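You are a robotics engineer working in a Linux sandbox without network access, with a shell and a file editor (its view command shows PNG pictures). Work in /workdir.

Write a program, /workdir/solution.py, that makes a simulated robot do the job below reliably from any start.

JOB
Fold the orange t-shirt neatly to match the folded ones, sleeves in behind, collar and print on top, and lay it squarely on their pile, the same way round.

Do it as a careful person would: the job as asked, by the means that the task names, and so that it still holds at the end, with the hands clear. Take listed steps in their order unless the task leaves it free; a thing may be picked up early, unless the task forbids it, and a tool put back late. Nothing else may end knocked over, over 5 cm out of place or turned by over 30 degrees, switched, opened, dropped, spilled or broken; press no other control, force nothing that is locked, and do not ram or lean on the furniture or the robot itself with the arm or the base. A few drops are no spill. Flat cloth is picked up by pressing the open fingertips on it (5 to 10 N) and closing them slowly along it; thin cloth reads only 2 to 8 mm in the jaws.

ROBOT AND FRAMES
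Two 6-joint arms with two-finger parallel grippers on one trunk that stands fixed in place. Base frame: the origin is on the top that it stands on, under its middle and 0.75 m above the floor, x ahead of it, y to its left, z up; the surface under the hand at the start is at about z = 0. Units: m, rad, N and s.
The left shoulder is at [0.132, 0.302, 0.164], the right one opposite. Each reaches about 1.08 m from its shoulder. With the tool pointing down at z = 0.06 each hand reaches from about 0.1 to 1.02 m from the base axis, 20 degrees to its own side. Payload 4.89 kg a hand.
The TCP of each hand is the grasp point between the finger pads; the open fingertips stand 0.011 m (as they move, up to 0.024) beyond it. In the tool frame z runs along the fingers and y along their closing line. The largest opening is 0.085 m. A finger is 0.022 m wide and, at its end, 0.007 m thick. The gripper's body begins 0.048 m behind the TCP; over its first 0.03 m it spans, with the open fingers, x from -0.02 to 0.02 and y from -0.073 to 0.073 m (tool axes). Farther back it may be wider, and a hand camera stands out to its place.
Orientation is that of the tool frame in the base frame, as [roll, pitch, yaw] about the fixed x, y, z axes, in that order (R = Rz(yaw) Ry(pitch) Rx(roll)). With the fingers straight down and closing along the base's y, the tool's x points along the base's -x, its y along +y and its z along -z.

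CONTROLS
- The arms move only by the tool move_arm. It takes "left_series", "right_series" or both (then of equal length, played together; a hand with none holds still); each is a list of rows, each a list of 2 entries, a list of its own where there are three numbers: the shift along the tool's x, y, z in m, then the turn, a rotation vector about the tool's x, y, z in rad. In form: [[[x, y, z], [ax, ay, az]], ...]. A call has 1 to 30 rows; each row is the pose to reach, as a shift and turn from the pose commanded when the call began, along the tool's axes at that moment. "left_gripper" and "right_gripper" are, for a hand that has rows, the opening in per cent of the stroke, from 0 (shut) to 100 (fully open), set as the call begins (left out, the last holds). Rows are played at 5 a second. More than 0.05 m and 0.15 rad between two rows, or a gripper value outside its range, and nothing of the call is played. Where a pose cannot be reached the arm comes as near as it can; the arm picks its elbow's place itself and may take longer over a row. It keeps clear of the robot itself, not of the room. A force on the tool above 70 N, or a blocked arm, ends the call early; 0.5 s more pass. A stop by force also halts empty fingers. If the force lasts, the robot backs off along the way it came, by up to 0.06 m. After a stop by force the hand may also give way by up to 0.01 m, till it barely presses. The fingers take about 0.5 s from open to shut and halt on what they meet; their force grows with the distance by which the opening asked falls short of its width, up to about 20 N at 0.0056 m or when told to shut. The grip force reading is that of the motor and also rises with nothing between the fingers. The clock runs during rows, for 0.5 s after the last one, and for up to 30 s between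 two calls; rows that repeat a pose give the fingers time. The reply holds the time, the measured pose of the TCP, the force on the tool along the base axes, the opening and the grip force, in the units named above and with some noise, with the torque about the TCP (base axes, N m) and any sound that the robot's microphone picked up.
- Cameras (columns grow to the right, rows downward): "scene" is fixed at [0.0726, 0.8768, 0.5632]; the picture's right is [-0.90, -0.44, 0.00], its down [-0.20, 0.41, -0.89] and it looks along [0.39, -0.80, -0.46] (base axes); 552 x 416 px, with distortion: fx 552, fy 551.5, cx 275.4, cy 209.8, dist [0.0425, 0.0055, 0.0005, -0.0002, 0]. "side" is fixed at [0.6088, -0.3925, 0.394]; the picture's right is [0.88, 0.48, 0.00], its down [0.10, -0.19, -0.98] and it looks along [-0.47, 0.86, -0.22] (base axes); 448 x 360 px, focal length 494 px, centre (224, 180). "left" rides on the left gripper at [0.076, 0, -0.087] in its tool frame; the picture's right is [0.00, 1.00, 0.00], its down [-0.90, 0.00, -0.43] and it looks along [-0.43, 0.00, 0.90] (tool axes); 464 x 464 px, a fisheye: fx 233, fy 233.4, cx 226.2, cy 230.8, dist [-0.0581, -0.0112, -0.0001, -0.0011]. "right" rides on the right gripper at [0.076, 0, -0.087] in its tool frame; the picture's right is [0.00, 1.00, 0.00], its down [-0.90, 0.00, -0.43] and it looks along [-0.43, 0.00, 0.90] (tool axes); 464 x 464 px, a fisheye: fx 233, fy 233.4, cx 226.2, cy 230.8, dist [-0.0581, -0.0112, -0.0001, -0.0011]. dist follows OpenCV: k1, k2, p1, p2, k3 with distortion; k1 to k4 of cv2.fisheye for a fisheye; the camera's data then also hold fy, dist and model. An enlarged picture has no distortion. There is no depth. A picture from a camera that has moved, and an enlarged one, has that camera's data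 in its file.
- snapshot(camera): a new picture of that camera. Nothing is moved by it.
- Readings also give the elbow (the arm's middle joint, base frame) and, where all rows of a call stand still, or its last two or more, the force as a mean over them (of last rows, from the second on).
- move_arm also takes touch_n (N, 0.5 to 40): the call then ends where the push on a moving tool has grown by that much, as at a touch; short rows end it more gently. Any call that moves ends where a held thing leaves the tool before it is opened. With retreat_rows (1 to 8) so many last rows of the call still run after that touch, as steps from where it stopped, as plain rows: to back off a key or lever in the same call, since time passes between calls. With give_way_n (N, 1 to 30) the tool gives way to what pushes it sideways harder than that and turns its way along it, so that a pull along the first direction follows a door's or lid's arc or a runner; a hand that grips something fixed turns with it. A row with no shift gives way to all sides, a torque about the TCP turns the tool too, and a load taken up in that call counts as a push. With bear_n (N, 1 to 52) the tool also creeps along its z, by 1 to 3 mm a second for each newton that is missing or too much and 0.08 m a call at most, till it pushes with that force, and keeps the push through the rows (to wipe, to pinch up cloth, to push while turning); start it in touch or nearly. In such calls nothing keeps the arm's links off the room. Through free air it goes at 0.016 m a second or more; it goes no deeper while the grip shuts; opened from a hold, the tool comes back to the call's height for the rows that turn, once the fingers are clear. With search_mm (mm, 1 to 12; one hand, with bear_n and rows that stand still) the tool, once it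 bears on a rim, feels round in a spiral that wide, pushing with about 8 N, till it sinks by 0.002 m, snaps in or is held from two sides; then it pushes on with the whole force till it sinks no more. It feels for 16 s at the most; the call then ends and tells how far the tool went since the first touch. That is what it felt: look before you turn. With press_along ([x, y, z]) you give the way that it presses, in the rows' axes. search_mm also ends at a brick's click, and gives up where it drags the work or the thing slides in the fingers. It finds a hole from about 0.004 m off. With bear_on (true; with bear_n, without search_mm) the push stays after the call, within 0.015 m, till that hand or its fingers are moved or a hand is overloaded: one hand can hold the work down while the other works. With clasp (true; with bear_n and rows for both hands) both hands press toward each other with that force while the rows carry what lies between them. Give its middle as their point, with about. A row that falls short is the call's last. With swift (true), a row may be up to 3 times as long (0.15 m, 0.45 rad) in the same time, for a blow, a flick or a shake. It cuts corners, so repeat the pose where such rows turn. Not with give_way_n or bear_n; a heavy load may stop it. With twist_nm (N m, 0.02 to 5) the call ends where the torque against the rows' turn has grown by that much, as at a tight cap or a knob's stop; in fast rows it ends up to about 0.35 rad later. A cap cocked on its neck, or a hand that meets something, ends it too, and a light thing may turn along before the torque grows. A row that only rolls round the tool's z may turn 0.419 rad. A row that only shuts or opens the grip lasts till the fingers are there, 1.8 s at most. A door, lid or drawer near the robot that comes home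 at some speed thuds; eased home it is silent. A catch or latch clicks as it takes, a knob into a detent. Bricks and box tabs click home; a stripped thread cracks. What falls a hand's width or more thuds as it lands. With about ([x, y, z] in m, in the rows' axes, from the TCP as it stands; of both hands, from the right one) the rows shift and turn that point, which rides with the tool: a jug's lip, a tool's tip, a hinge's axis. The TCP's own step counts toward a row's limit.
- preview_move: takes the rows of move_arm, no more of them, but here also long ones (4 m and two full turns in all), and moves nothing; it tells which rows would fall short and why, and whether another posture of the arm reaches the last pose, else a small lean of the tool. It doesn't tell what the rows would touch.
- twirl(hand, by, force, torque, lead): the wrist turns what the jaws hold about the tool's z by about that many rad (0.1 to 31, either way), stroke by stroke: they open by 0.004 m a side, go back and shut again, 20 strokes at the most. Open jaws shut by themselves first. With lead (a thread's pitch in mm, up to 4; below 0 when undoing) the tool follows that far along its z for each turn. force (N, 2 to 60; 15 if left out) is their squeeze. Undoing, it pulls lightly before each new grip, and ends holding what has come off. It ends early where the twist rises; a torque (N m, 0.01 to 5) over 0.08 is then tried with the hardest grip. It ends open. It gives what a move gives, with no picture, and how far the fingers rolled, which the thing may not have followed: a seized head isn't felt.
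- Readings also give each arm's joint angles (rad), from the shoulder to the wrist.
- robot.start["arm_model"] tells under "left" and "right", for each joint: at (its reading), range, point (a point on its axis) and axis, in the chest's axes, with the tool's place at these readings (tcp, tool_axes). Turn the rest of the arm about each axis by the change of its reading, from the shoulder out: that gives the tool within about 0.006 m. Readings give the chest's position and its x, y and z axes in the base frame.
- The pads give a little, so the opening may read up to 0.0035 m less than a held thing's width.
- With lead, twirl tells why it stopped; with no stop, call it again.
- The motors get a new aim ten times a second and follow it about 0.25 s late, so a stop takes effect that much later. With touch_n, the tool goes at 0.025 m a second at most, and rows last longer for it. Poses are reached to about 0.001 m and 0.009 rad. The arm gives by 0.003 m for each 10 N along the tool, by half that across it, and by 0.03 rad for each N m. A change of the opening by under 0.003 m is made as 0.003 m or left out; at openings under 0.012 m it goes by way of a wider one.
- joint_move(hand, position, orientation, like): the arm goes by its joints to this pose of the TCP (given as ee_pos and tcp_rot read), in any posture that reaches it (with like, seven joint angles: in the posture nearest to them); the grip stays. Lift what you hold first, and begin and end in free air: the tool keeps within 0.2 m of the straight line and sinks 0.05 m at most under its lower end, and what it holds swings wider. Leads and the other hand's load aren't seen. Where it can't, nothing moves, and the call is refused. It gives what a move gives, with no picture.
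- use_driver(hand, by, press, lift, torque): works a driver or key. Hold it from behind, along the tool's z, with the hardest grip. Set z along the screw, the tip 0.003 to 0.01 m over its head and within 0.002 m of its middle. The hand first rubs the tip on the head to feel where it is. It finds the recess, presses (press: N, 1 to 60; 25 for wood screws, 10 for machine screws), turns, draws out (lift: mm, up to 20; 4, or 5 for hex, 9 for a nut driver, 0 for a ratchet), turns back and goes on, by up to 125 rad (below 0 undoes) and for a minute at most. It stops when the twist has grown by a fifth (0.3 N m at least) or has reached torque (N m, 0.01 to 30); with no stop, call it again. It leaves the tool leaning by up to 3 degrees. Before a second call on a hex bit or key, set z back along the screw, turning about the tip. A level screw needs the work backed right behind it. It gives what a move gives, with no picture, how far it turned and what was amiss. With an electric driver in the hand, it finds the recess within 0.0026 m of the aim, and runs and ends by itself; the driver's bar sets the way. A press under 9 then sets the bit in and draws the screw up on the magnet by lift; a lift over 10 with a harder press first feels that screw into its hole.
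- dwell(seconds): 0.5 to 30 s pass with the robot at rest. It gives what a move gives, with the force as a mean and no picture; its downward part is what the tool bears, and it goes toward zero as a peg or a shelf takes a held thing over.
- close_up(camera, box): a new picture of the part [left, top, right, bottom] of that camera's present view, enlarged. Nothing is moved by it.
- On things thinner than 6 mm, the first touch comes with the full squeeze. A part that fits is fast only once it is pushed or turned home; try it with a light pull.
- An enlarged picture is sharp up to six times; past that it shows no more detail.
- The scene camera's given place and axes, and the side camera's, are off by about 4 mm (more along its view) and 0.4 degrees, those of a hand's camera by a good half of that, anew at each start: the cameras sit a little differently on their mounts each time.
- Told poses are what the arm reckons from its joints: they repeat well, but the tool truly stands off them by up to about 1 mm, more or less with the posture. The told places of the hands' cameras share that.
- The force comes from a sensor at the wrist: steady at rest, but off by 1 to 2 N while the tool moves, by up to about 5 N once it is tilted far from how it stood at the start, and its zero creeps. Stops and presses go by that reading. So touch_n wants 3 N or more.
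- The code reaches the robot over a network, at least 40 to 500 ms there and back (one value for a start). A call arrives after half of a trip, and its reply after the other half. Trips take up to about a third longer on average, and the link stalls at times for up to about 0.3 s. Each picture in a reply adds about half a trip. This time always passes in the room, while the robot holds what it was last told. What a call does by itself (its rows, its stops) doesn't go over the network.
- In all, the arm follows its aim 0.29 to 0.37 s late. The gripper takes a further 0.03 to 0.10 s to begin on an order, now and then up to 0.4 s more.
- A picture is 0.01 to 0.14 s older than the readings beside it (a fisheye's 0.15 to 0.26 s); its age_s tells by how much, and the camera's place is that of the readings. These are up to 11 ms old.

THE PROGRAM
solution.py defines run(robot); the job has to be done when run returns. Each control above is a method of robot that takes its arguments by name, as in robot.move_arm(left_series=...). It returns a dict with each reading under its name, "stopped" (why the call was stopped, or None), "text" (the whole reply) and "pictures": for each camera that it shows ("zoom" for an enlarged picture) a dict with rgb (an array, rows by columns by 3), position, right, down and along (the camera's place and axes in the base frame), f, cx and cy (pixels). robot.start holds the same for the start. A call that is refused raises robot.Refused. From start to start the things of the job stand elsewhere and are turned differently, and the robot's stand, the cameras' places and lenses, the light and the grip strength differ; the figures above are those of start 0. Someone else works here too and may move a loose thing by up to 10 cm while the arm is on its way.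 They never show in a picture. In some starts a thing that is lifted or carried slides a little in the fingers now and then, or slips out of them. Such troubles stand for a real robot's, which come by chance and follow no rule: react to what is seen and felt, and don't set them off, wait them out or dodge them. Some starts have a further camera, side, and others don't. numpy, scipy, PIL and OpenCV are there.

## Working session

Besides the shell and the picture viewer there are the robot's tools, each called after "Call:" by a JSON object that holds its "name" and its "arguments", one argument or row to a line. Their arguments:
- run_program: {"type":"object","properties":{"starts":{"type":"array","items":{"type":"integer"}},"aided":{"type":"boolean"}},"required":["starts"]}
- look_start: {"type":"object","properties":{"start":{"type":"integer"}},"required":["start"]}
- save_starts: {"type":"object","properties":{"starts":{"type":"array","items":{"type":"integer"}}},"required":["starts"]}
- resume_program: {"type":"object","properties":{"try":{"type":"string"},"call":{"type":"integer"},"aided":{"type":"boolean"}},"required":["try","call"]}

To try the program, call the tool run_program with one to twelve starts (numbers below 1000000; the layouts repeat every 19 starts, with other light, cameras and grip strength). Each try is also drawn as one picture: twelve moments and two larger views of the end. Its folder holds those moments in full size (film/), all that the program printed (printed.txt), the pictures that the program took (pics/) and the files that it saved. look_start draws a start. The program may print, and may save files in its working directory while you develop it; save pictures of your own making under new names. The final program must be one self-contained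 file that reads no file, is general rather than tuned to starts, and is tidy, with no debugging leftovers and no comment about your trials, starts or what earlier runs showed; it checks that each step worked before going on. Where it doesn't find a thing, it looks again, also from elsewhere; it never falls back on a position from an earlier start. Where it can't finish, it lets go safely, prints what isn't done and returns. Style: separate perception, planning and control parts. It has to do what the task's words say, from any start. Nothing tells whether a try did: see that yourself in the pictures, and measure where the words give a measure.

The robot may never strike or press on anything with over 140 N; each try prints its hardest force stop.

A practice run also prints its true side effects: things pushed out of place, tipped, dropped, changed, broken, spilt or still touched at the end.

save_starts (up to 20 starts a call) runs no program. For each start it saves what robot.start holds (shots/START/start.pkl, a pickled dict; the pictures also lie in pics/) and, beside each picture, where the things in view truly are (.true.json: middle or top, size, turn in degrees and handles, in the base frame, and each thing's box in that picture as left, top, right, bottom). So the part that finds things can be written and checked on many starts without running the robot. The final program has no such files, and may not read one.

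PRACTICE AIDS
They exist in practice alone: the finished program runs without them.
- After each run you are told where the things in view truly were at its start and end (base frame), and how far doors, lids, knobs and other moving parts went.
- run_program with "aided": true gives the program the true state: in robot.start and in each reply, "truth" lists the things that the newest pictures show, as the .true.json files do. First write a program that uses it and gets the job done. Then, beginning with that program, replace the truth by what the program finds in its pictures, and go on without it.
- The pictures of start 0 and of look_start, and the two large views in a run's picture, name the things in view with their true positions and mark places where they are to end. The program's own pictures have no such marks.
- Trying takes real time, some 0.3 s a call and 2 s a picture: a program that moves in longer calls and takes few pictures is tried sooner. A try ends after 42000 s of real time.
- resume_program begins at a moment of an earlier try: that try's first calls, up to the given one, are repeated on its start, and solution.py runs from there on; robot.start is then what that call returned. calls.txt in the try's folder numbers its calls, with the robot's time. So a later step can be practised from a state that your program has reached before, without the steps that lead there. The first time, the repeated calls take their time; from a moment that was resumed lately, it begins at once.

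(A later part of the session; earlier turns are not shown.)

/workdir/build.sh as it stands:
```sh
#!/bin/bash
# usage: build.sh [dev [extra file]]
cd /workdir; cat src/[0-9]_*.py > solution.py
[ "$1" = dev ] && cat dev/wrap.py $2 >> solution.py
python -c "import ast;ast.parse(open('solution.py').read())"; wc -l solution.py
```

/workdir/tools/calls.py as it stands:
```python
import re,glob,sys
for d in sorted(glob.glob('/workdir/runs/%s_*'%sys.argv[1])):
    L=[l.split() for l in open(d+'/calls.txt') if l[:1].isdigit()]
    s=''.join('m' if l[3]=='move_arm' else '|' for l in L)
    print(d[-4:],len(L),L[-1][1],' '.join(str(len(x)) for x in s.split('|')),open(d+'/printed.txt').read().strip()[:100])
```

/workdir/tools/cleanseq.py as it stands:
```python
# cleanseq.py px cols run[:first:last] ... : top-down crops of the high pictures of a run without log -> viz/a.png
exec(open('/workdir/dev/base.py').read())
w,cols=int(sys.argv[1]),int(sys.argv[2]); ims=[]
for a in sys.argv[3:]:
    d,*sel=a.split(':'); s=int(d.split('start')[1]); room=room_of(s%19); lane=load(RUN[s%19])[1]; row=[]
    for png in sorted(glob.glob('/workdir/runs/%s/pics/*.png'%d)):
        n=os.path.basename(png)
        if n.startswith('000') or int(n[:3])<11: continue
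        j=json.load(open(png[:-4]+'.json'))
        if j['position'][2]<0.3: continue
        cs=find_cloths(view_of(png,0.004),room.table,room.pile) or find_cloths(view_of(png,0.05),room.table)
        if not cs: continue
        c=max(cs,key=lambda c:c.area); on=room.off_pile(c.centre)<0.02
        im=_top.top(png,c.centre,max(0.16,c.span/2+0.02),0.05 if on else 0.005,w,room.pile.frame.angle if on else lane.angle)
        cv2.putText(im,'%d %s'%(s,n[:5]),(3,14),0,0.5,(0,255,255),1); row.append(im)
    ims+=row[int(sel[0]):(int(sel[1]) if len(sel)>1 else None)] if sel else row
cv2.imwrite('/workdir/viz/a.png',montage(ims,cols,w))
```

View /workdir/viz/a.png

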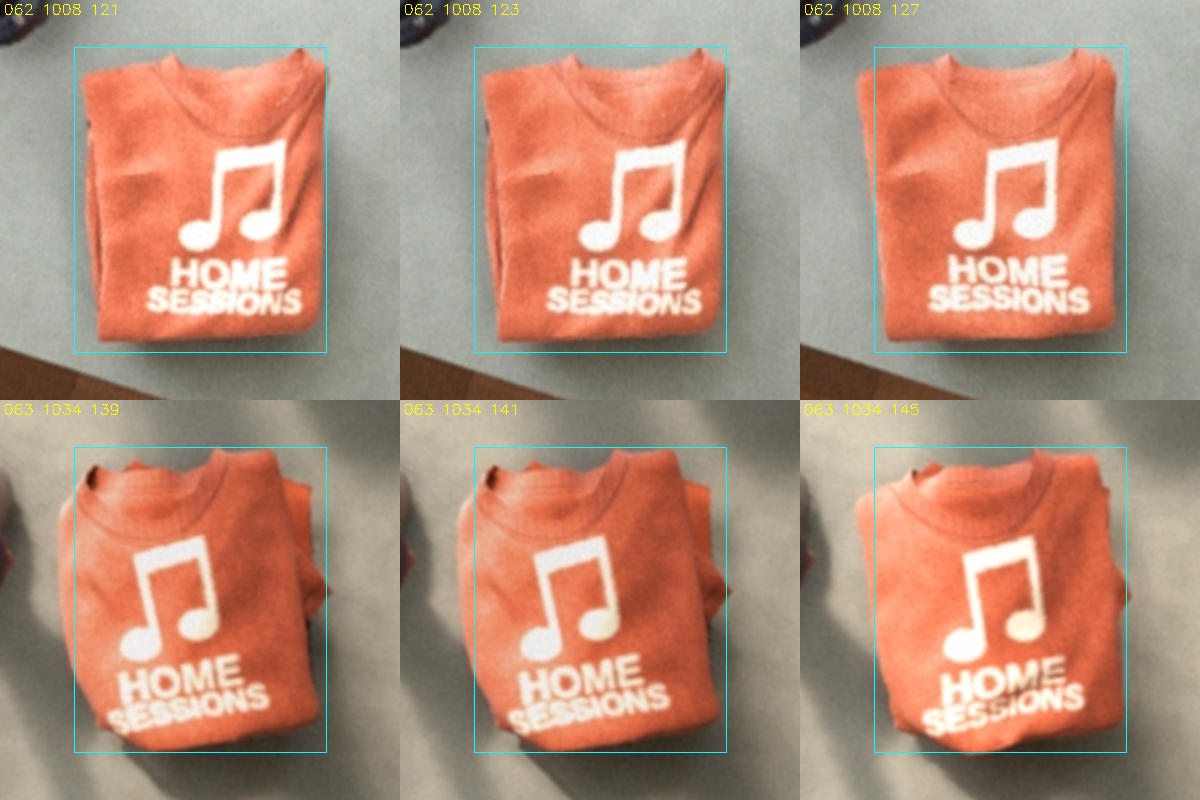

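```bash
cd /workdir && ./build.sh && cp solution.py dev/solution_v4.py && awk 'length>120' solution.py | wc -l; python -m pyflakes solution.py 2>&1 | head; diff dev/solution_v3.py solution.py; python -c "import solution"; rm -rf __pycache__
```

```text
1665 solution.py
0
python3.13: No module named pyflakes
4,5c4,5
< and then in half. The packet is drawn by its fold onto the pile, steered into line on the way, smoothed, and tucked
< in where it hangs over. Every step starts from a new picture, which also checks the step before.
---
> and then in half. The packet is drawn by its fold onto the pile, steered into line on the way, smoothed, centred,
> and tucked in where it hangs over. Every step starts from a new picture, which also checks the step before.
78c78,79
< COLLAR_HALF, COLLAR_TIPS, PILE_TOP = 0.05, 0.012, 0.042
---
> EMBLEM_AREA, EMBLEM_ACROSS = np.array([0.085, 0.15]), -0.007
> COLLAR_HALF, COLLAR_TIPS, PILE_TOP, STACKED_TOP = 0.05, 0.012, 0.042, 0.068
582a584,590
> def top_offset(stack, pile):
>     """How far the top layer of the packet lies to the left of the pile's middle line, by the emblem of its print."""
>     white = pile.frame.to_local(stack.view.places(STACKED_TOP, stack.white))
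>     emblem = white[box_distance(white, EMBLEM_AREA) < 0, 1]
>     return emblem.mean() - EMBLEM_ACROSS if 0.001 < len(emblem) * CELL ** 2 < 0.0045 else 0.0
> 
> 
1199a1208,1218
> def plan_centring(offset, pile):
>     """Draw the packet's top layer back to the pile's middle line. The open fingertips are set lightly, one behind
>     the other, on the side toward which it has to go. They go a little farther, as the cloth lags behind them."""
>     z = PILE_TOP + 0.012 + fingertip_reach(STROKE, 0.0)
>     stroke = -0.03 * np.sign(offset) - np.clip(1.3 * offset, -0.03, 0.03) * np.array([0, 0, 1, 2, 3, 3]) / 3
>     options = [[np.array([pile.frame.pose(along, across, z + above, QUARTER)
>                           for across, above in zip(stroke, (0.02, 0.0, 0.0, 0.0, 0.0, 0.02))])]
>                for along in (0.005, -0.02)]
>     return Move(options, STROKE, STROKE, Grip.PUSH, reluctance=3.0)
> 
> 
1432c1451
< NEAT, SQUARE_ENOUGH, TUCKABLE = 0.022, 0.03, 0.055
---
> CENTRED, NEAT, SQUARE_ENOUGH, TUCKABLE = 0.01, 0.022, 0.03, 0.055
1612a1632,1637
>     def tidy(self, move):
>         """Strokes the packet on the pile, where there is room for that, and looks at it anew."""
>         with contextlib.suppress(Trouble):
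>             self.arms.touch(*self.approach([move]))
>         self.find_stack(self.room.pile)
> 
1614c1639
<         """Smooths the packet and tucks in what hangs over the pile, as far as there is room for that."""
---
>         """Smooths the packet, centres its top layer, and tucks in what hangs over the pile."""
1616,1618c1641,1646
<         with contextlib.suppress(Trouble):
<             self.arms.touch(*self.approach([plan_smoothing(pile)]))
<         overhang, place, side = worst_overhang(self.find_stack(pile), pile)
---
>         self.tidy(plan_smoothing(pile))
>         for _ in range(2):
>             offset = top_offset(self.shirt, pile)
>             if abs(offset) > CENTRED:
>                 self.tidy(plan_centring(offset, pile))
>         overhang, place, side = worst_overhang(self.shirt, pile)
1620,1625c1648,1652
<         with contextlib.suppress(Trouble):
<             for _ in range(2):
<                 if NEAT < overhang < before:
<                     self.arms.touch(*self.approach([plan_tuck(place, side, pile)]))
<                     before = overhang - 0.002
<                     overhang, place, side = worst_overhang(self.find_stack(pile), pile)
---
>         for _ in range(2):
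>             if NEAT < overhang < before:
>                 self.tidy(plan_tuck(place, side, pile))
>                 before = overhang - 0.002
>                 overhang, place, side = worst_overhang(self.shirt, pile)
```

Call:
{"name": "run_program", "arguments": {
  "starts": [1036,1037,1038,1039,1040,1041,1042,1043,1044,1045,1046,1047]
}}

```text
start 1036: the program ran to its end; ended at 276 s after 110 calls; force stops 0; side effects: none; picture: runs/064_start1036/film.png
truly, at the start (base frame, m): orange t-shirt middle [0.331, 0.11, 0.034], its own corners (two of the hem, then the upper outer ends) [[0.394, 0.061, 0.001], [0.333, 0.099, 0.001], [0.355, 0.217, 0.001], [0.331, 0.029, 0.001]], the middle of its top edge [0.278, 0.173, 0.01], 18% lying open; window handle middle [0.414, -0.405, 0.377], turned to 0.0 degrees (shut 0.0, open 90.0)
truly, at the end (base frame, m): orange t-shirt middle [-0.218, -0.065, 0.053], its own corners (two of the hem, then the upper outer ends) [[-0.119, -0.09, 0.05], [-0.142, -0.146, 0.052], [-0.312, -0.109, 0.048], [-0.209, -0.074, 0.046]], the middle of its top edge [-0.121, -0.107, 0.05], 26% lying open; folded orange t-shirt middle [-0.207, -0.076, 0.031], turned -123.0 degrees; folded orange t-shirt middle [-0.195, -0.076, 0.01], turned -124.0 degrees; red plug middle [-0.304, -0.32, 0.007], turned 45.0 degrees; red plug middle [-0.333, -0.35, 0.007], turned 45.0 degrees; green plug middle [-0.362, -0.379, 0.007], turned 45.0 degrees; window handle middle [0.414, -0.405, 0.377], turned to 0.0 degrees (shut 0.0, open 90.0); green plug middle [-0.392, -0.408, 0.007], turned 45.0 degrees; red patch lead middle [-0.227, -0.427, 0.003]
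truly, parts that move: window handle turns from 0 (shut) to 90 (open) degrees: 0 at the start, 0 to 0 on the way, 0 at the end

start 1037: the program ran to its end; ended at 313 s after 107 calls; force stops 0; side effects: none; picture: runs/064_start1037/film.png
truly, at the start (base frame, m): orange t-shirt middle [0.32, 0.118, 0.034], its own corners (two of the hem, then the upper outer ends) [[0.361, 0.05, 0.001], [0.318, 0.107, 0.001], [0.379, 0.21, 0.001], [0.291, 0.042, 0.001]], the middle of its top edge [0.292, 0.196, 0.01], 18% lying open; window handle middle [0.414, -0.405, 0.377], turned to 0.0 degrees (shut 0.0, open 90.0)
truly, at the end (base frame, m): orange t-shirt middle [-0.245, -0.065, 0.054], its own corners (two of the hem, then the upper outer ends) [[-0.145, -0.113, 0.054], [-0.208, -0.15, 0.061], [-0.291, -0.12, 0.049], [-0.206, -0.084, 0.062]], the middle of its top edge [-0.179, -0.124, 0.059], 26% lying open; folded orange t-shirt middle [-0.237, -0.07, 0.031], turned -128.0 degrees; folded orange t-shirt middle [-0.226, -0.072, 0.01], turned -130.0 degrees; red plug middle [-0.304, -0.32, 0.007], turned 45.0 degrees; red plug middle [-0.333, -0.35, 0.007], turned 45.0 degrees; green plug middle [-0.362, -0.379, 0.007], turned 45.0 degrees; red patch lead middle [-0.227, -0.427, 0.003]; window handle middle [0.414, -0.405, 0.377], turned to 0.0 degrees (shut 0.0, open 90.0)
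truly, parts that move: window handle turns from 0 (shut) to 90 (open) degrees: 0 at the start, 0 to 0 on the way, 0 at the end; window sash turns from 0 (shut) to 80 (open) degrees: 0 at the start, 0 to 0 on the way, 0 at the end; synthesizer tune knob turns from 0 (shut) to 270 (open) degrees: 135 at the start, 135 to 135 on the way, 135 at the end; synthesizer speed knob turns from 0 (shut) to 270 (open) degrees: 135 at the start, 135 to 135 on the way, 135 at the end

start 1038: the program ran to its end; ended at 283 s after 103 calls; force stops 0; side effects: none; picture: runs/064_start1038/film.png
truly, at the start (base frame, m): orange t-shirt middle [0.449, 0.492, 0.034], its own corners (two of the hem, then the upper outer ends) [[0.526, 0.512, 0.001], [0.459, 0.487, 0.001], [0.378, 0.575, 0.001], [0.514, 0.442, 0.001]], the middle of its top edge [0.367, 0.487, 0.01], 18% lying open; window handle middle [0.829, 0.156, 0.377], turned to 0.0 degrees (shut 0.0, open 90.0); folded orange t-shirt middle [0.185, -0.069, 0.031], turned -89.0 degrees; folded orange t-shirt middle [0.193, -0.067, 0.01], turned -90.0 degrees
truly, at the end (base frame, m): orange t-shirt middle [0.183, -0.075, 0.054], its own corners (two of the hem, then the upper outer ends) [[0.252, -0.028, 0.052], [0.273, -0.08, 0.05], [0.197, -0.147, 0.052], [0.196, -0.092, 0.054]], the middle of its top edge [0.287, -0.077, 0.05], 26% lying open; folded orange t-shirt middle [0.185, -0.069, 0.031], turned -89.0 degrees; folded orange t-shirt middle [0.193, -0.067, 0.01], turned -90.0 degrees; red patch lead middle [0.391, -0.312, 0.003]
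truly, parts that move: window handle turns from 0 (shut) to 90 (open) degrees: 0 at the start, 0 to 0 on the way, 0 at the end; synthesizer tune knob turns from 0 (shut) to 270 (open) degrees: 135 at the start, 135 to 135 on the way, 135 at the end; window sash turns from 0 (shut) to 80 (open) degrees: 0 at the start, 0 to 0 on the way, 0 at the end; synthesizer speed knob turns from 0 (shut) to 270 (open) degrees: 135 at the start, 135 to 135 on the way, 135 at the end

start 1039: the program ran to its end; ended at 217 s after 97 calls; force stops 0; side effects: none; picture: runs/064_start1039/film.png
truly, at the start (base frame, m): orange t-shirt middle [0.273, 0.338, 0.034], its own corners (two of the hem, then the upper outer ends) [[0.346, 0.368, 0.001], [0.283, 0.334, 0.001], [0.19, 0.41, 0.001], [0.344, 0.298, 0.001]], the middle of its top edge [0.192, 0.321, 0.01], 18% lying open; window handle middle [0.779, 0.006, 0.377], turned to 0.0 degrees (shut 0.0, open 90.0)
truly, at the end (base frame, m): orange t-shirt middle [0.138, -0.209, 0.054], its own corners (two of the hem, then the upper outer ends) [[0.244, -0.207, 0.053], [0.211, -0.279, 0.059], [0.125, -0.266, 0.051], [0.115, -0.19, 0.053]], the middle of its top edge [0.234, -0.235, 0.049], 27% lying open; folded orange t-shirt middle [0.135, -0.206, 0.031], turned -110.0 degrees; folded orange t-shirt middle [0.141, -0.206, 0.01], turned -112.0 degrees; red plug middle [0.212, -0.441, 0.007], turned 90.0 degrees; red plug middle [0.212, -0.483, 0.007], turned 90.0 degrees
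truly, parts that move: window handle turns from 0 (shut) to 90 (open) degrees: 0 at the start, 0 to 0 on the way, 0 at the end; window sash turns from 0 (shut) to 80 (open) degrees: 0 at the start, 0 to 0 on the way, 0 at the end

start 1040: the program ran to its end; ended at 245 s after 105 calls; force stops 0; side effects: none; picture: runs/064_start1040/film.png
truly, at the start (base frame, m): orange t-shirt middle [0.335, 0.188, 0.034], its own corners (two of the hem, then the upper outer ends) [[0.392, 0.133, 0.001], [0.335, 0.177, 0.001], [0.368, 0.293, 0.001], [0.326, 0.108, 0.001]], the middle of its top edge [0.287, 0.256, 0.01], 18% lying open; window handle middle [0.414, -0.405, 0.377], turned to 0.0 degrees (shut 0.0, open 90.0)
truly, at the end (base frame, m): orange t-shirt middle [-0.243, -0.029, 0.055], its own corners (two of the hem, then the upper outer ends) [[-0.15, -0.045, 0.056], [-0.161, -0.106, 0.058], [-0.285, -0.067, 0.05], [-0.28, 0.02, 0.05]], the middle of its top edge [-0.163, -0.089, 0.059], 26% lying open; folded orange t-shirt middle [-0.235, -0.04, 0.031], turned -125.0 degrees; folded orange t-shirt middle [-0.222, -0.04, 0.01], turned -126.0 degrees; window handle middle [0.414, -0.405, 0.377], turned to 0.0 degrees (shut 0.0, open 90.0); red plug middle [-0.304, -0.32, 0.007], turned 45.0 degrees; red plug middle [-0.333, -0.35, 0.007], turned 45.0 degrees; green plug middle [-0.362, -0.379, 0.007], turned 45.0 degrees; red patch lead middle [-0.227, -0.427, 0.003]
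truly, parts that move: window handle turns from 0 (shut) to 90 (open) degrees: 0 at the start, 0 to 0 on the way, 0 at the end; synthesizer tune knob turns from 0 (shut) to 270 (open) degrees: 135 at the start, 135 to 135 on the way, 135 at the end

start 1041: the program ran to its end; ended at 302 s after 111 calls; force stops 0; side effects: none; picture: runs/064_start1041/film.png
truly, at the start (base frame, m): orange t-shirt middle [0.347, 0.184, 0.034], its own corners (two of the hem, then the upper outer ends) [[0.399, 0.123, 0.001], [0.347, 0.173, 0.001], [0.39, 0.284, 0.001], [0.331, 0.104, 0.001]], the middle of its top edge [0.306, 0.256, 0.01], 18% lying open; window handle middle [0.414, -0.334, 0.377], turned to 0.0 degrees (shut 0.0, open 90.0)
truly, at the end (base frame, m): orange t-shirt middle [-0.203, -0.054, 0.056], its own corners (two of the hem, then the upper outer ends) [[-0.131, -0.101, 0.06], [-0.156, -0.115, 0.055], [-0.239, -0.105, 0.055], [-0.212, -0.068, 0.05]], the middle of its top edge [-0.13, -0.128, 0.044], 25% lying open; folded orange t-shirt middle [-0.198, -0.056, 0.031], turned -144.0 degrees; folded orange t-shirt middle [-0.197, -0.065, 0.01], turned -146.0 degrees; red plug middle [-0.304, -0.249, 0.007], turned 45.0 degrees; window handle middle [0.414, -0.334, 0.377], turned to 0.0 degrees (shut 0.0, open 90.0); red plug middle [-0.333, -0.279, 0.007], turned 45.0 degrees; red patch lead middle [-0.227, -0.356, 0.003]; green plug middle [-0.362, -0.308, 0.007], turned 45.0 degrees
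truly, parts that move: window handle turns from 0 (shut) to 90 (open) degrees: 0 at the start, 0 to 0 on the way, 0 at the end; window sash turns from 0 (shut) to 80 (open) degrees: 0 at the start, 0 to 0 on the way, 0 at the end; synthesizer tune knob turns from 0 (shut) to 270 (open) degrees: 135 at the start, 135 to 135 on the way, 135 at the end; synthesizer speed knob turns from 0 (shut) to 270 (open) degrees: 135 at the start, 135 to 135 on the way, 135 at the end; synthesizer decay knob turns from 0 (shut) to 270 (open) degrees: 135 at the start, 135 to 135 on the way, 135 at the end

start 1042: the program ran to its end; ended at 221 s after 96 calls; force stops 0; side effects: none; picture: runs/064_start1042/film.png
truly, at the start (base frame, m): orange t-shirt middle [0.318, 0.357, 0.034], its own corners (two of the hem, then the upper outer ends) [[0.397, 0.371, 0.001], [0.327, 0.351, 0.001], [0.253, 0.445, 0.001], [0.379, 0.303, 0.001]], the middle of its top edge [0.236, 0.358, 0.01], 18% lying open; window handle middle [0.779, 0.006, 0.377], turned to 0.0 degrees (shut 0.0, open 90.0)
truly, at the end (base frame, m): orange t-shirt middle [0.126, -0.184, 0.053], its own corners (two of the hem, then the upper outer ends) [[0.203, -0.125, 0.053], [0.223, -0.169, 0.051], [0.161, -0.238, 0.051], [0.157, -0.22, 0.05]], the middle of its top edge [0.225, -0.159, 0.058], 26% lying open; folded orange t-shirt middle [0.127, -0.184, 0.031], turned -77.0 degrees; folded orange t-shirt middle [0.136, -0.175, 0.01], turned -78.0 degrees; synthesizer level knob middle [0.308, -0.814, 0.064], turned to 135.0 degrees (shut 0.0, open 270.0); synthesizer decay knob middle [0.308, -0.758, 0.064], turned to 135.0 degrees (shut 0.0, open 270.0); synthesizer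 speed knob middle [0.308, -0.702, 0.064], turned to 135.0 degrees (shut 0.0, open 270.0); red plug middle [0.212, -0.441, 0.007], turned 90.0 degrees; patch synthesizer middle [0.252, -0.73, 0.029], turned -90.0 degrees; red plug middle [0.212, -0.483, 0.007], turned 90.0 degrees
truly, parts that move: window handle turns from 0 (shut) to 90 (open) degrees: 0 at the start, 0 to 0 on the way, 0 at the end; window sash turns from 0 (shut) to 80 (open) degrees: 0 at the start, 0 to 0 on the way, 0 at the end; synthesizer level knob turns from 0 (shut) to 270 (open) degrees: 135 at the start, 135 to 135 on the way, 135 at the end; synthesizer decay knob turns from 0 (shut) to 270 (open) degrees: 135 at the start, 135 to 135 on the way, 135 at the end; synthesizer speed knob turns from 0 (shut) to 270 (open) degrees: 135 at the start, 135 to 135 on the way, 135 at the end; synthesizer tune knob turns from 0 (shut) to 270 (open) degrees: 135 at the start, 135 to 135 on the way, 135 at the end

start 1043: the program ran to its end; ended at 317 s after 104 calls; force stops 0; side effects: none; picture: runs/064_start1043/film.png
truly, at the start (base frame, m): orange t-shirt middle [0.318, 0.128, 0.034], its own corners (two of the hem, then the upper outer ends) [[0.391, 0.096, 0.001], [0.323, 0.118, 0.001], [0.313, 0.237, 0.001], [0.338, 0.049, 0.001]], the middle of its top edge [0.25, 0.175, 0.01], 18% lying open; window handle middle [0.343, -0.405, 0.377], turned to 0.0 degrees (shut 0.0, open 90.0)
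truly, at the end (base frame, m): orange t-shirt middle [-0.278, -0.045, 0.054], its own corners (two of the hem, then the upper outer ends) [[-0.181, -0.082, 0.058], [-0.187, -0.109, 0.051], [-0.328, -0.102, 0.049], [-0.304, -0.007, 0.053]], the middle of its top edge [-0.191, -0.083, 0.064], 27% lying open; folded orange t-shirt middle [-0.269, -0.053, 0.031], turned -117.0 degrees; folded orange t-shirt middle [-0.26, -0.054, 0.01], turned -118.0 degrees; red plug middle [-0.374, -0.32, 0.007], turned 45.0 degrees; red plug middle [-0.404, -0.35, 0.007], turned 45.0 degrees
truly, parts that move: window handle turns from 0 (shut) to 90 (open) degrees: 0 at the start, 0 to 0 on the way, 0 at the end

start 1044: the program ran to its end; ended at 258 s after 98 calls; force stops 0; side effects: none; picture: runs/064_start1044/film.png
truly, at the start (base frame, m): orange t-shirt middle [0.329, 0.118, 0.034], its own corners (two of the hem, then the upper outer ends) [[0.394, 0.073, 0.001], [0.331, 0.107, 0.001], [0.345, 0.226, 0.001], [0.333, 0.037, 0.001]], the middle of its top edge [0.271, 0.177, 0.01], 18% lying open; window handle middle [0.414, -0.405, 0.377], turned to 0.0 degrees (shut 0.0, open 90.0)
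truly, at the end (base frame, m): orange t-shirt middle [-0.215, -0.064, 0.053], its own corners (two of the hem, then the upper outer ends) [[-0.126, -0.094, 0.051], [-0.147, -0.131, 0.053], [-0.238, -0.101, 0.05], [-0.213, -0.053, 0.048]], the middle of its top edge [-0.128, -0.118, 0.054], 26% lying open; folded orange t-shirt middle [-0.211, -0.06, 0.031], turned -121.0 degrees; folded orange t-shirt middle [-0.199, -0.06, 0.01], turned -123.0 degrees; red plug middle [-0.304, -0.32, 0.007], turned 45.0 degrees; red plug middle [-0.333, -0.35, 0.007], turned 45.0 degrees; red patch lead middle [-0.227, -0.427, 0.003]; green plug middle [-0.362, -0.379, 0.007], turned 45.0 degrees
truly, parts that move: window handle turns from 0 (shut) to 90 (open) degrees: 0 at the start, 0 to 0 on the way, 0 at the end

start 1045: the program ran to its end; ended at 221 s after 99 calls; force stops 0; side effects: none; picture: runs/064_start1045/film.png
truly, at the start (base frame, m): orange t-shirt middle [0.285, 0.34, 0.034], its own corners (two of the hem, then the upper outer ends) [[0.365, 0.335, 0.001], [0.293, 0.332, 0.001], [0.243, 0.441, 0.001], [0.331, 0.273, 0.001]], the middle of its top edge [0.206, 0.361, 0.01], 18% lying open; window handle middle [0.779, 0.006, 0.377], turned to 0.0 degrees (shut 0.0, open 90.0)
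truly, at the end (base frame, m): orange t-shirt middle [0.107, -0.225, 0.053], its own corners (two of the hem, then the upper outer ends) [[0.193, -0.241, 0.052], [0.185, -0.266, 0.051], [0.098, -0.274, 0.057], [0.106, -0.283, 0.051]], the middle of its top edge [0.21, -0.254, 0.043], 26% lying open; folded orange t-shirt middle [0.114, -0.224, 0.031], turned -111.0 degrees; folded orange t-shirt middle [0.121, -0.223, 0.01], turned -112.0 degrees; red plug middle [0.212, -0.441, 0.007], turned 90.0 degrees; red plug middle [0.212, -0.483, 0.007], turned 90.0 degrees
truly, parts that move: window handle turns from 0 (shut) to 90 (open) degrees: 0 at the start, 0 to 0 on the way, 0 at the end; window sash turns from 0 (shut) to 80 (open) degrees: 0 at the start, 0 to 0 on the way, 0 at the end; synthesizer tune knob turns from 0 (shut) to 270 (open) degrees: 135 at the start, 135 to 135 on the way, 135 at the end

start 1046: the program ran to its end; ended at 246 s after 98 calls; force stops 0; side effects: none; picture: runs/064_start1046/film.png
truly, at the start (base frame, m): orange t-shirt middle [0.376, 0.096, 0.034], its own corners (two of the hem, then the upper outer ends) [[0.44, 0.049, 0.001], [0.378, 0.085, 0.001], [0.396, 0.204, 0.001], [0.378, 0.015, 0.001]], the middle of its top edge [0.32, 0.157, 0.01], 18% lying open
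truly, at the end (base frame, m): orange t-shirt middle [-0.264, -0.06, 0.053], its own corners (two of the hem, then the upper outer ends) [[-0.162, -0.06, 0.059], [-0.186, -0.117, 0.058], [-0.268, -0.103, 0.051], [-0.264, -0.089, 0.05]], the middle of its top edge [-0.176, -0.105, 0.059], 27% lying open; folded orange t-shirt middle [-0.27, -0.055, 0.031], turned -117.0 degrees; folded orange t-shirt middle [-0.252, -0.06, 0.01], turned -118.0 degrees; red plug middle [-0.304, -0.32, 0.007], turned 45.0 degrees; red plug middle [-0.333, -0.35, 0.007], turned 45.0 degrees; green plug middle [-0.362, -0.379, 0.007], turned 45.0 degrees; red patch lead middle [-0.227, -0.427, 0.003]
truly, parts that move: window handle turns from 0 (shut) to 90 (open) degrees: 0 at the start, 0 to 0 on the way, 0 at the end

start 1047: the program ran to its end; ended at 254 s after 98 calls; force stops 0; side effects: none; picture: runs/064_start1047/film.png
truly, at the start (base frame, m): orange t-shirt middle [0.333, 0.105, 0.034], its own corners (two of the hem, then the upper outer ends) [[0.399, 0.06, 0.001], [0.335, 0.094, 0.001], [0.349, 0.213, 0.001], [0.338, 0.024, 0.001]], the middle of its top edge [0.275, 0.164, 0.009], 18% lying open
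truly, at the end (base frame, m): orange t-shirt middle [-0.246, -0.028, 0.054], its own corners (two of the hem, then the upper outer ends) [[-0.143, -0.053, 0.057], [-0.152, -0.092, 0.057], [-0.291, -0.071, 0.05], [-0.272, 0.004, 0.056]], the middle of its top edge [-0.163, -0.075, 0.047], 27% lying open; folded orange t-shirt middle [-0.232, -0.031, 0.031], turned -117.0 degrees; folded orange t-shirt middle [-0.223, -0.032, 0.01], turned -118.0 degrees; red plug middle [-0.304, -0.32, 0.007], turned 45.0 degrees; red plug middle [-0.333, -0.35, 0.007], turned 45.0 degrees
truly, parts that move: window handle turns from 0 (shut) to 90 (open) degrees: 0 at the start, 0 to 0 on the way, 0 at the end
```

```bash
cd /workdir && cat > dev/ends/064.txt <<'EOF'
1036 -0.207 -0.076 -123 -0.218 -0.065 -0.121 -0.107
1037 -0.237 -0.07 -128 -0.245 -0.065 -0.179 -0.124
1038 0.185 -0.069 -89 0.183 -0.075 0.287 -0.077
1039 0.135 -0.206 -110 0.138 -0.209 0.234 -0.235
1040 -0.235 -0.04 -125 -0.243 -0.029 -0.163 -0.089
1041 -0.198 -0.056 -144 -0.203 -0.054 -0.13 -0.128
1042 0.127 -0.184 -77 0.126 -0.184 0.225 -0.159
1043 -0.269 -0.053 -117 -0.278 -0.045 -0.191 -0.083
1044 -0.211 -0.06 -121 -0.215 -0.064 -0.128 -0.118
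1045 0.114 -0.224 -111 0.107 -0.225 0.21 -0.254
1046 -0.27 -0.055 -117 -0.264 -0.06 -0.176 -0.105
1047 -0.232 -0.031 -117 -0.246 -0.028 -0.163 -0.075
EOF
export OMP_NUM_THREADS=1 OPENBLAS_NUM_THREADS=1; python tools/judge.py 064 400; cp viz/a.png viz/judge064.png; python tools/calls.py 064; cat runs/064_*/printed.txt
```

```text
1036 L10 beyond edges collar/left/fold/right [-0.009  0.022  0.005  0.001] size diff [-0.004  0.023] turn 5 bulge 0.014 centre [-0.015  0.003] neck y 0.021 (off own middle 0.009)
1037 L11 beyond edges collar/left/fold/right [-0.009 -0.001  0.     0.012] size diff [-0.009  0.011] turn -1 bulge 0.010 centre [-0.009 -0.001] neck y -0.007 (off own middle -0.003)
1038 L12 beyond edges collar/left/fold/right [ 0.008 -0.004 -0.004  0.003] size diff [ 0.004 -0.001] turn 2 bulge 0.003 centre [-0.002 -0.006] neck y -0.010 (off own middle -0.008)
1039 L13 beyond edges collar/left/fold/right [ 0.004  0.001 -0.009  0.009] size diff [-0.004  0.01 ] turn -2 bulge 0.002 centre [ 0.004 -0.002] neck y 0.007 (off own middle 0.010)
1040 L14 beyond edges collar/left/fold/right [-0.004  0.009  0.006 -0.002] size diff [0.002 0.007] turn -1 bulge 0.008 centre [-0.013  0.004] neck y 0.001 (off own middle -0.002)
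1041 L15 beyond edges collar/left/fold/right [ 0.005 -0.004 -0.006 -0.007] size diff [-0.001 -0.011] turn 1 bulge 0.005 centre [-0.005 -0.003] neck y 0.013 (off own middle 0.012)
1042 L16 beyond edges collar/left/fold/right [ 0.007  0.002 -0.011 -0.006] size diff [-0.003 -0.004] turn 0 bulge 0.002 centre [-0.001  0.   ] neck y 0.002 (off own middle -0.001)
1043 L17 beyond edges collar/left/fold/right [-0.007  0.008  0.005 -0.002] size diff [-0.002  0.006] turn -1 bulge 0.004 centre [-0.012  0.003] neck y 0.009 (off own middle 0.005)
1044 L18 beyond edges collar/left/fold/right [-0.001 -0.003 -0.007 -0.   ] size diff [-0.008 -0.003] turn -0 bulge 0.005 centre [-0.001 -0.005] neck y -0.007 (off own middle -0.003)
1045 L0  beyond edges collar/left/fold/right [-0.001 -0.006 -0.001  0.002] size diff [-0.002 -0.004] turn -1 bulge 0.003 centre [-0.006 -0.003] neck y 0.006 (off own middle 0.011)
1046 L1  beyond edges collar/left/fold/right [ 0.009 -0.005 -0.01   0.003] size diff [-0.001 -0.002] turn -1 bulge 0.002 centre [ 0.008 -0.002] neck y -0.002 (off own middle 0.002)
1047 L2  beyond edges collar/left/fold/right [-0.007 -0.001  0.007  0.002] size diff [-0.     0.002] turn -0 bulge 0.005 centre [-0.014 -0.004] neck y -0.008 (off own middle -0.005)
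1036 110 276.1 1 0 1 1 1 1 7 1 9 1 8 1 6 1 6 1 6 1 1 6 1 4 1 4 1 11 1 0 
1037 107 312.2 1 0 1 1 1 1 7 1 9 1 8 1 7 1 6 1 7 1 1 6 1 3 1 4 11 0 
1038 103 282.9 1 0 1 1 1 1 7 2 8 1 8 1 6 1 6 1 6 1 1 4 1 4 1 1 11 1 0 
1039 97 216.8 1 0 1 1 1 1 6 1 9 1 8 1 6 1 6 1 7 1 1 4 1 4 11 0 
1040 105 245.1 1 0 1 1 1 1 7 1 9 1 7 1 7 1 6 1 6 1 1 6 1 3 1 4 11 0 
1041 111 302.3 1 0 1 1 1 1 7 2 8 1 8 1 6 1 7 1 6 1 1 7 1 3 1 4 11 3 0 
1042 96 220.7 1 0 1 1 1 1 7 1 8 1 8 1 6 1 6 1 7 1 1 3 1 4 11 0 
1043 104 316.6 1 0 1 1 1 1 7 2 9 1 1 1 8 1 7 1 7 1 6 1 1 4 1 4 11 0 
1044 98 257.6 1 0 1 1 1 1 7 1 9 1 8 1 6 1 7 1 6 1 1 4 1 4 11 0 
1045 99 221.0 1 0 1 1 1 1 7 1 9 1 8 1 6 1 7 1 7 1 1 4 1 4 11 0 
1046 98 246.0 1 0 1 1 1 1 7 1 8 1 8 1 7 1 6 1 7 1 1 4 1 4 11 0 
1047 98 253.6 1 0 1 1 1 1 7 1 8 1 8 1 7 1 7 1 6 1 1 4 1 4 11 0 
```

View /workdir/viz/judge064.png

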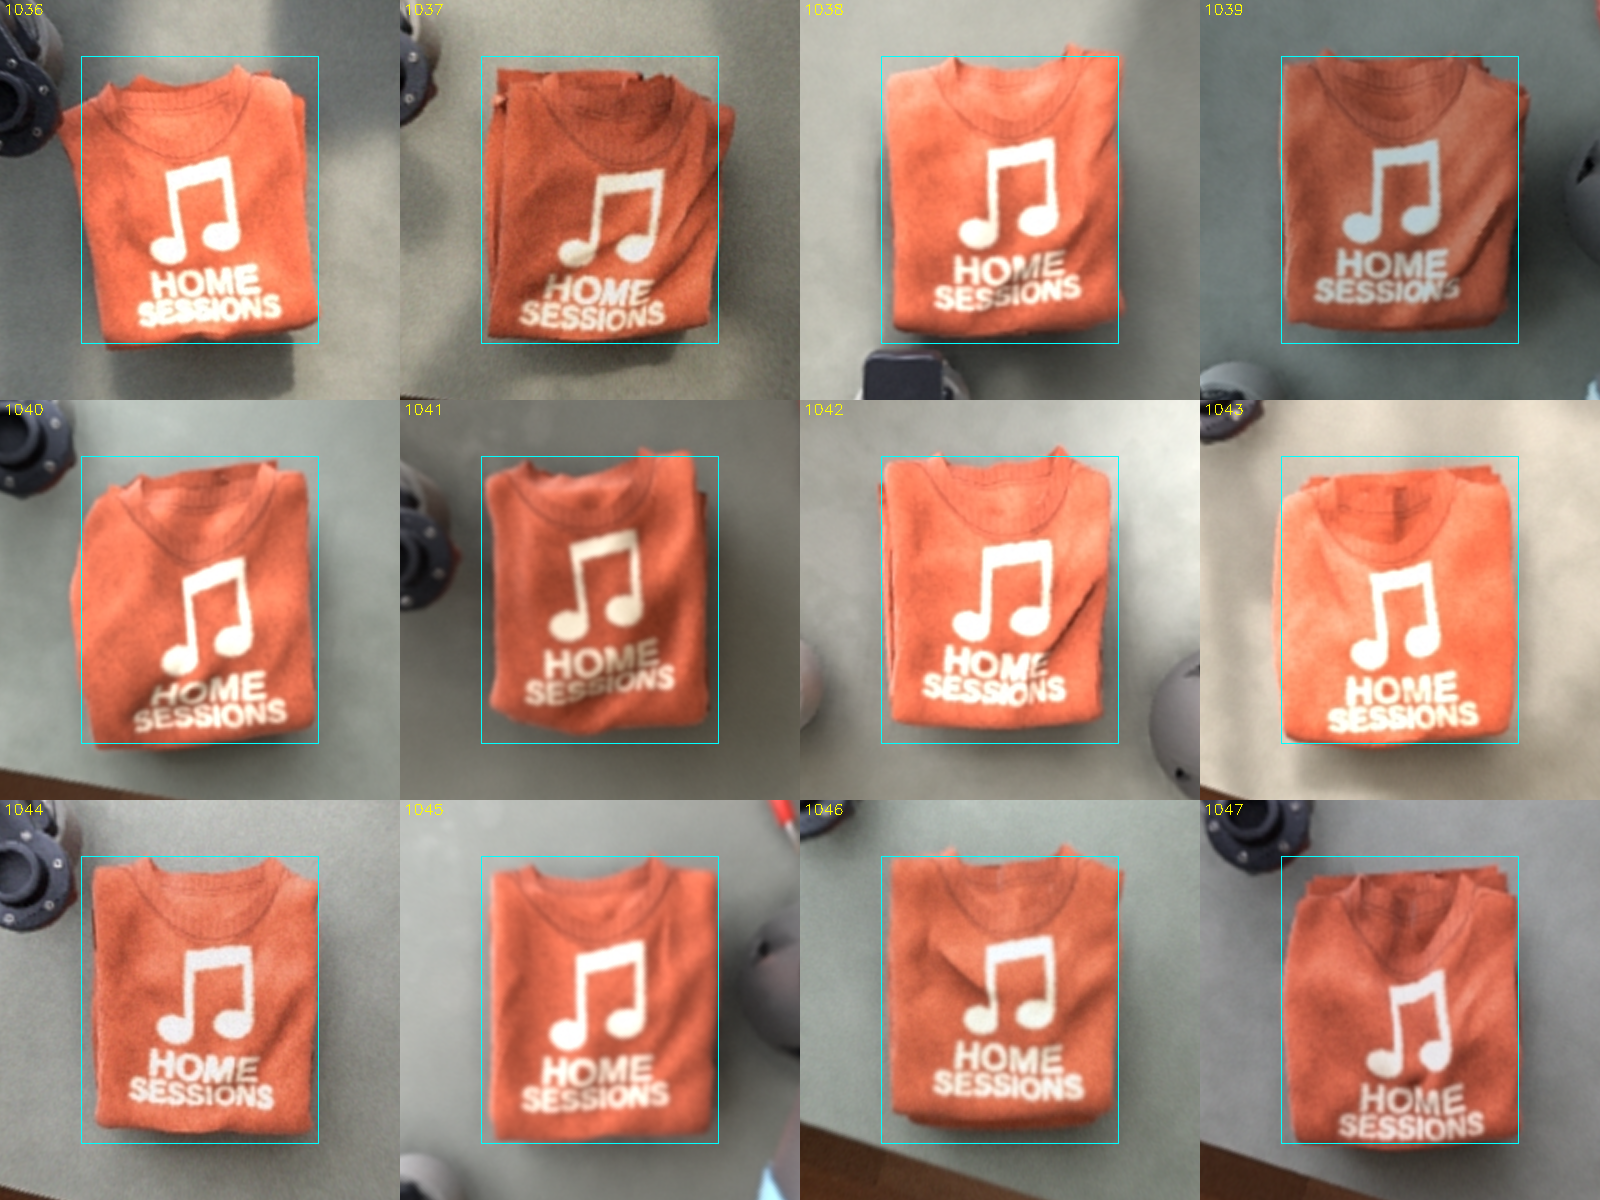

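```bash
cd /workdir && export OMP_NUM_THREADS=1 OPENBLAS_NUM_THREADS=1; python tools/cleanseq.py 260 6 064_start1036:-9 064_start1037:-7 064_start1040:-7 064_start1041:-7 064_start1047:-6
```

```text
(no output)
```

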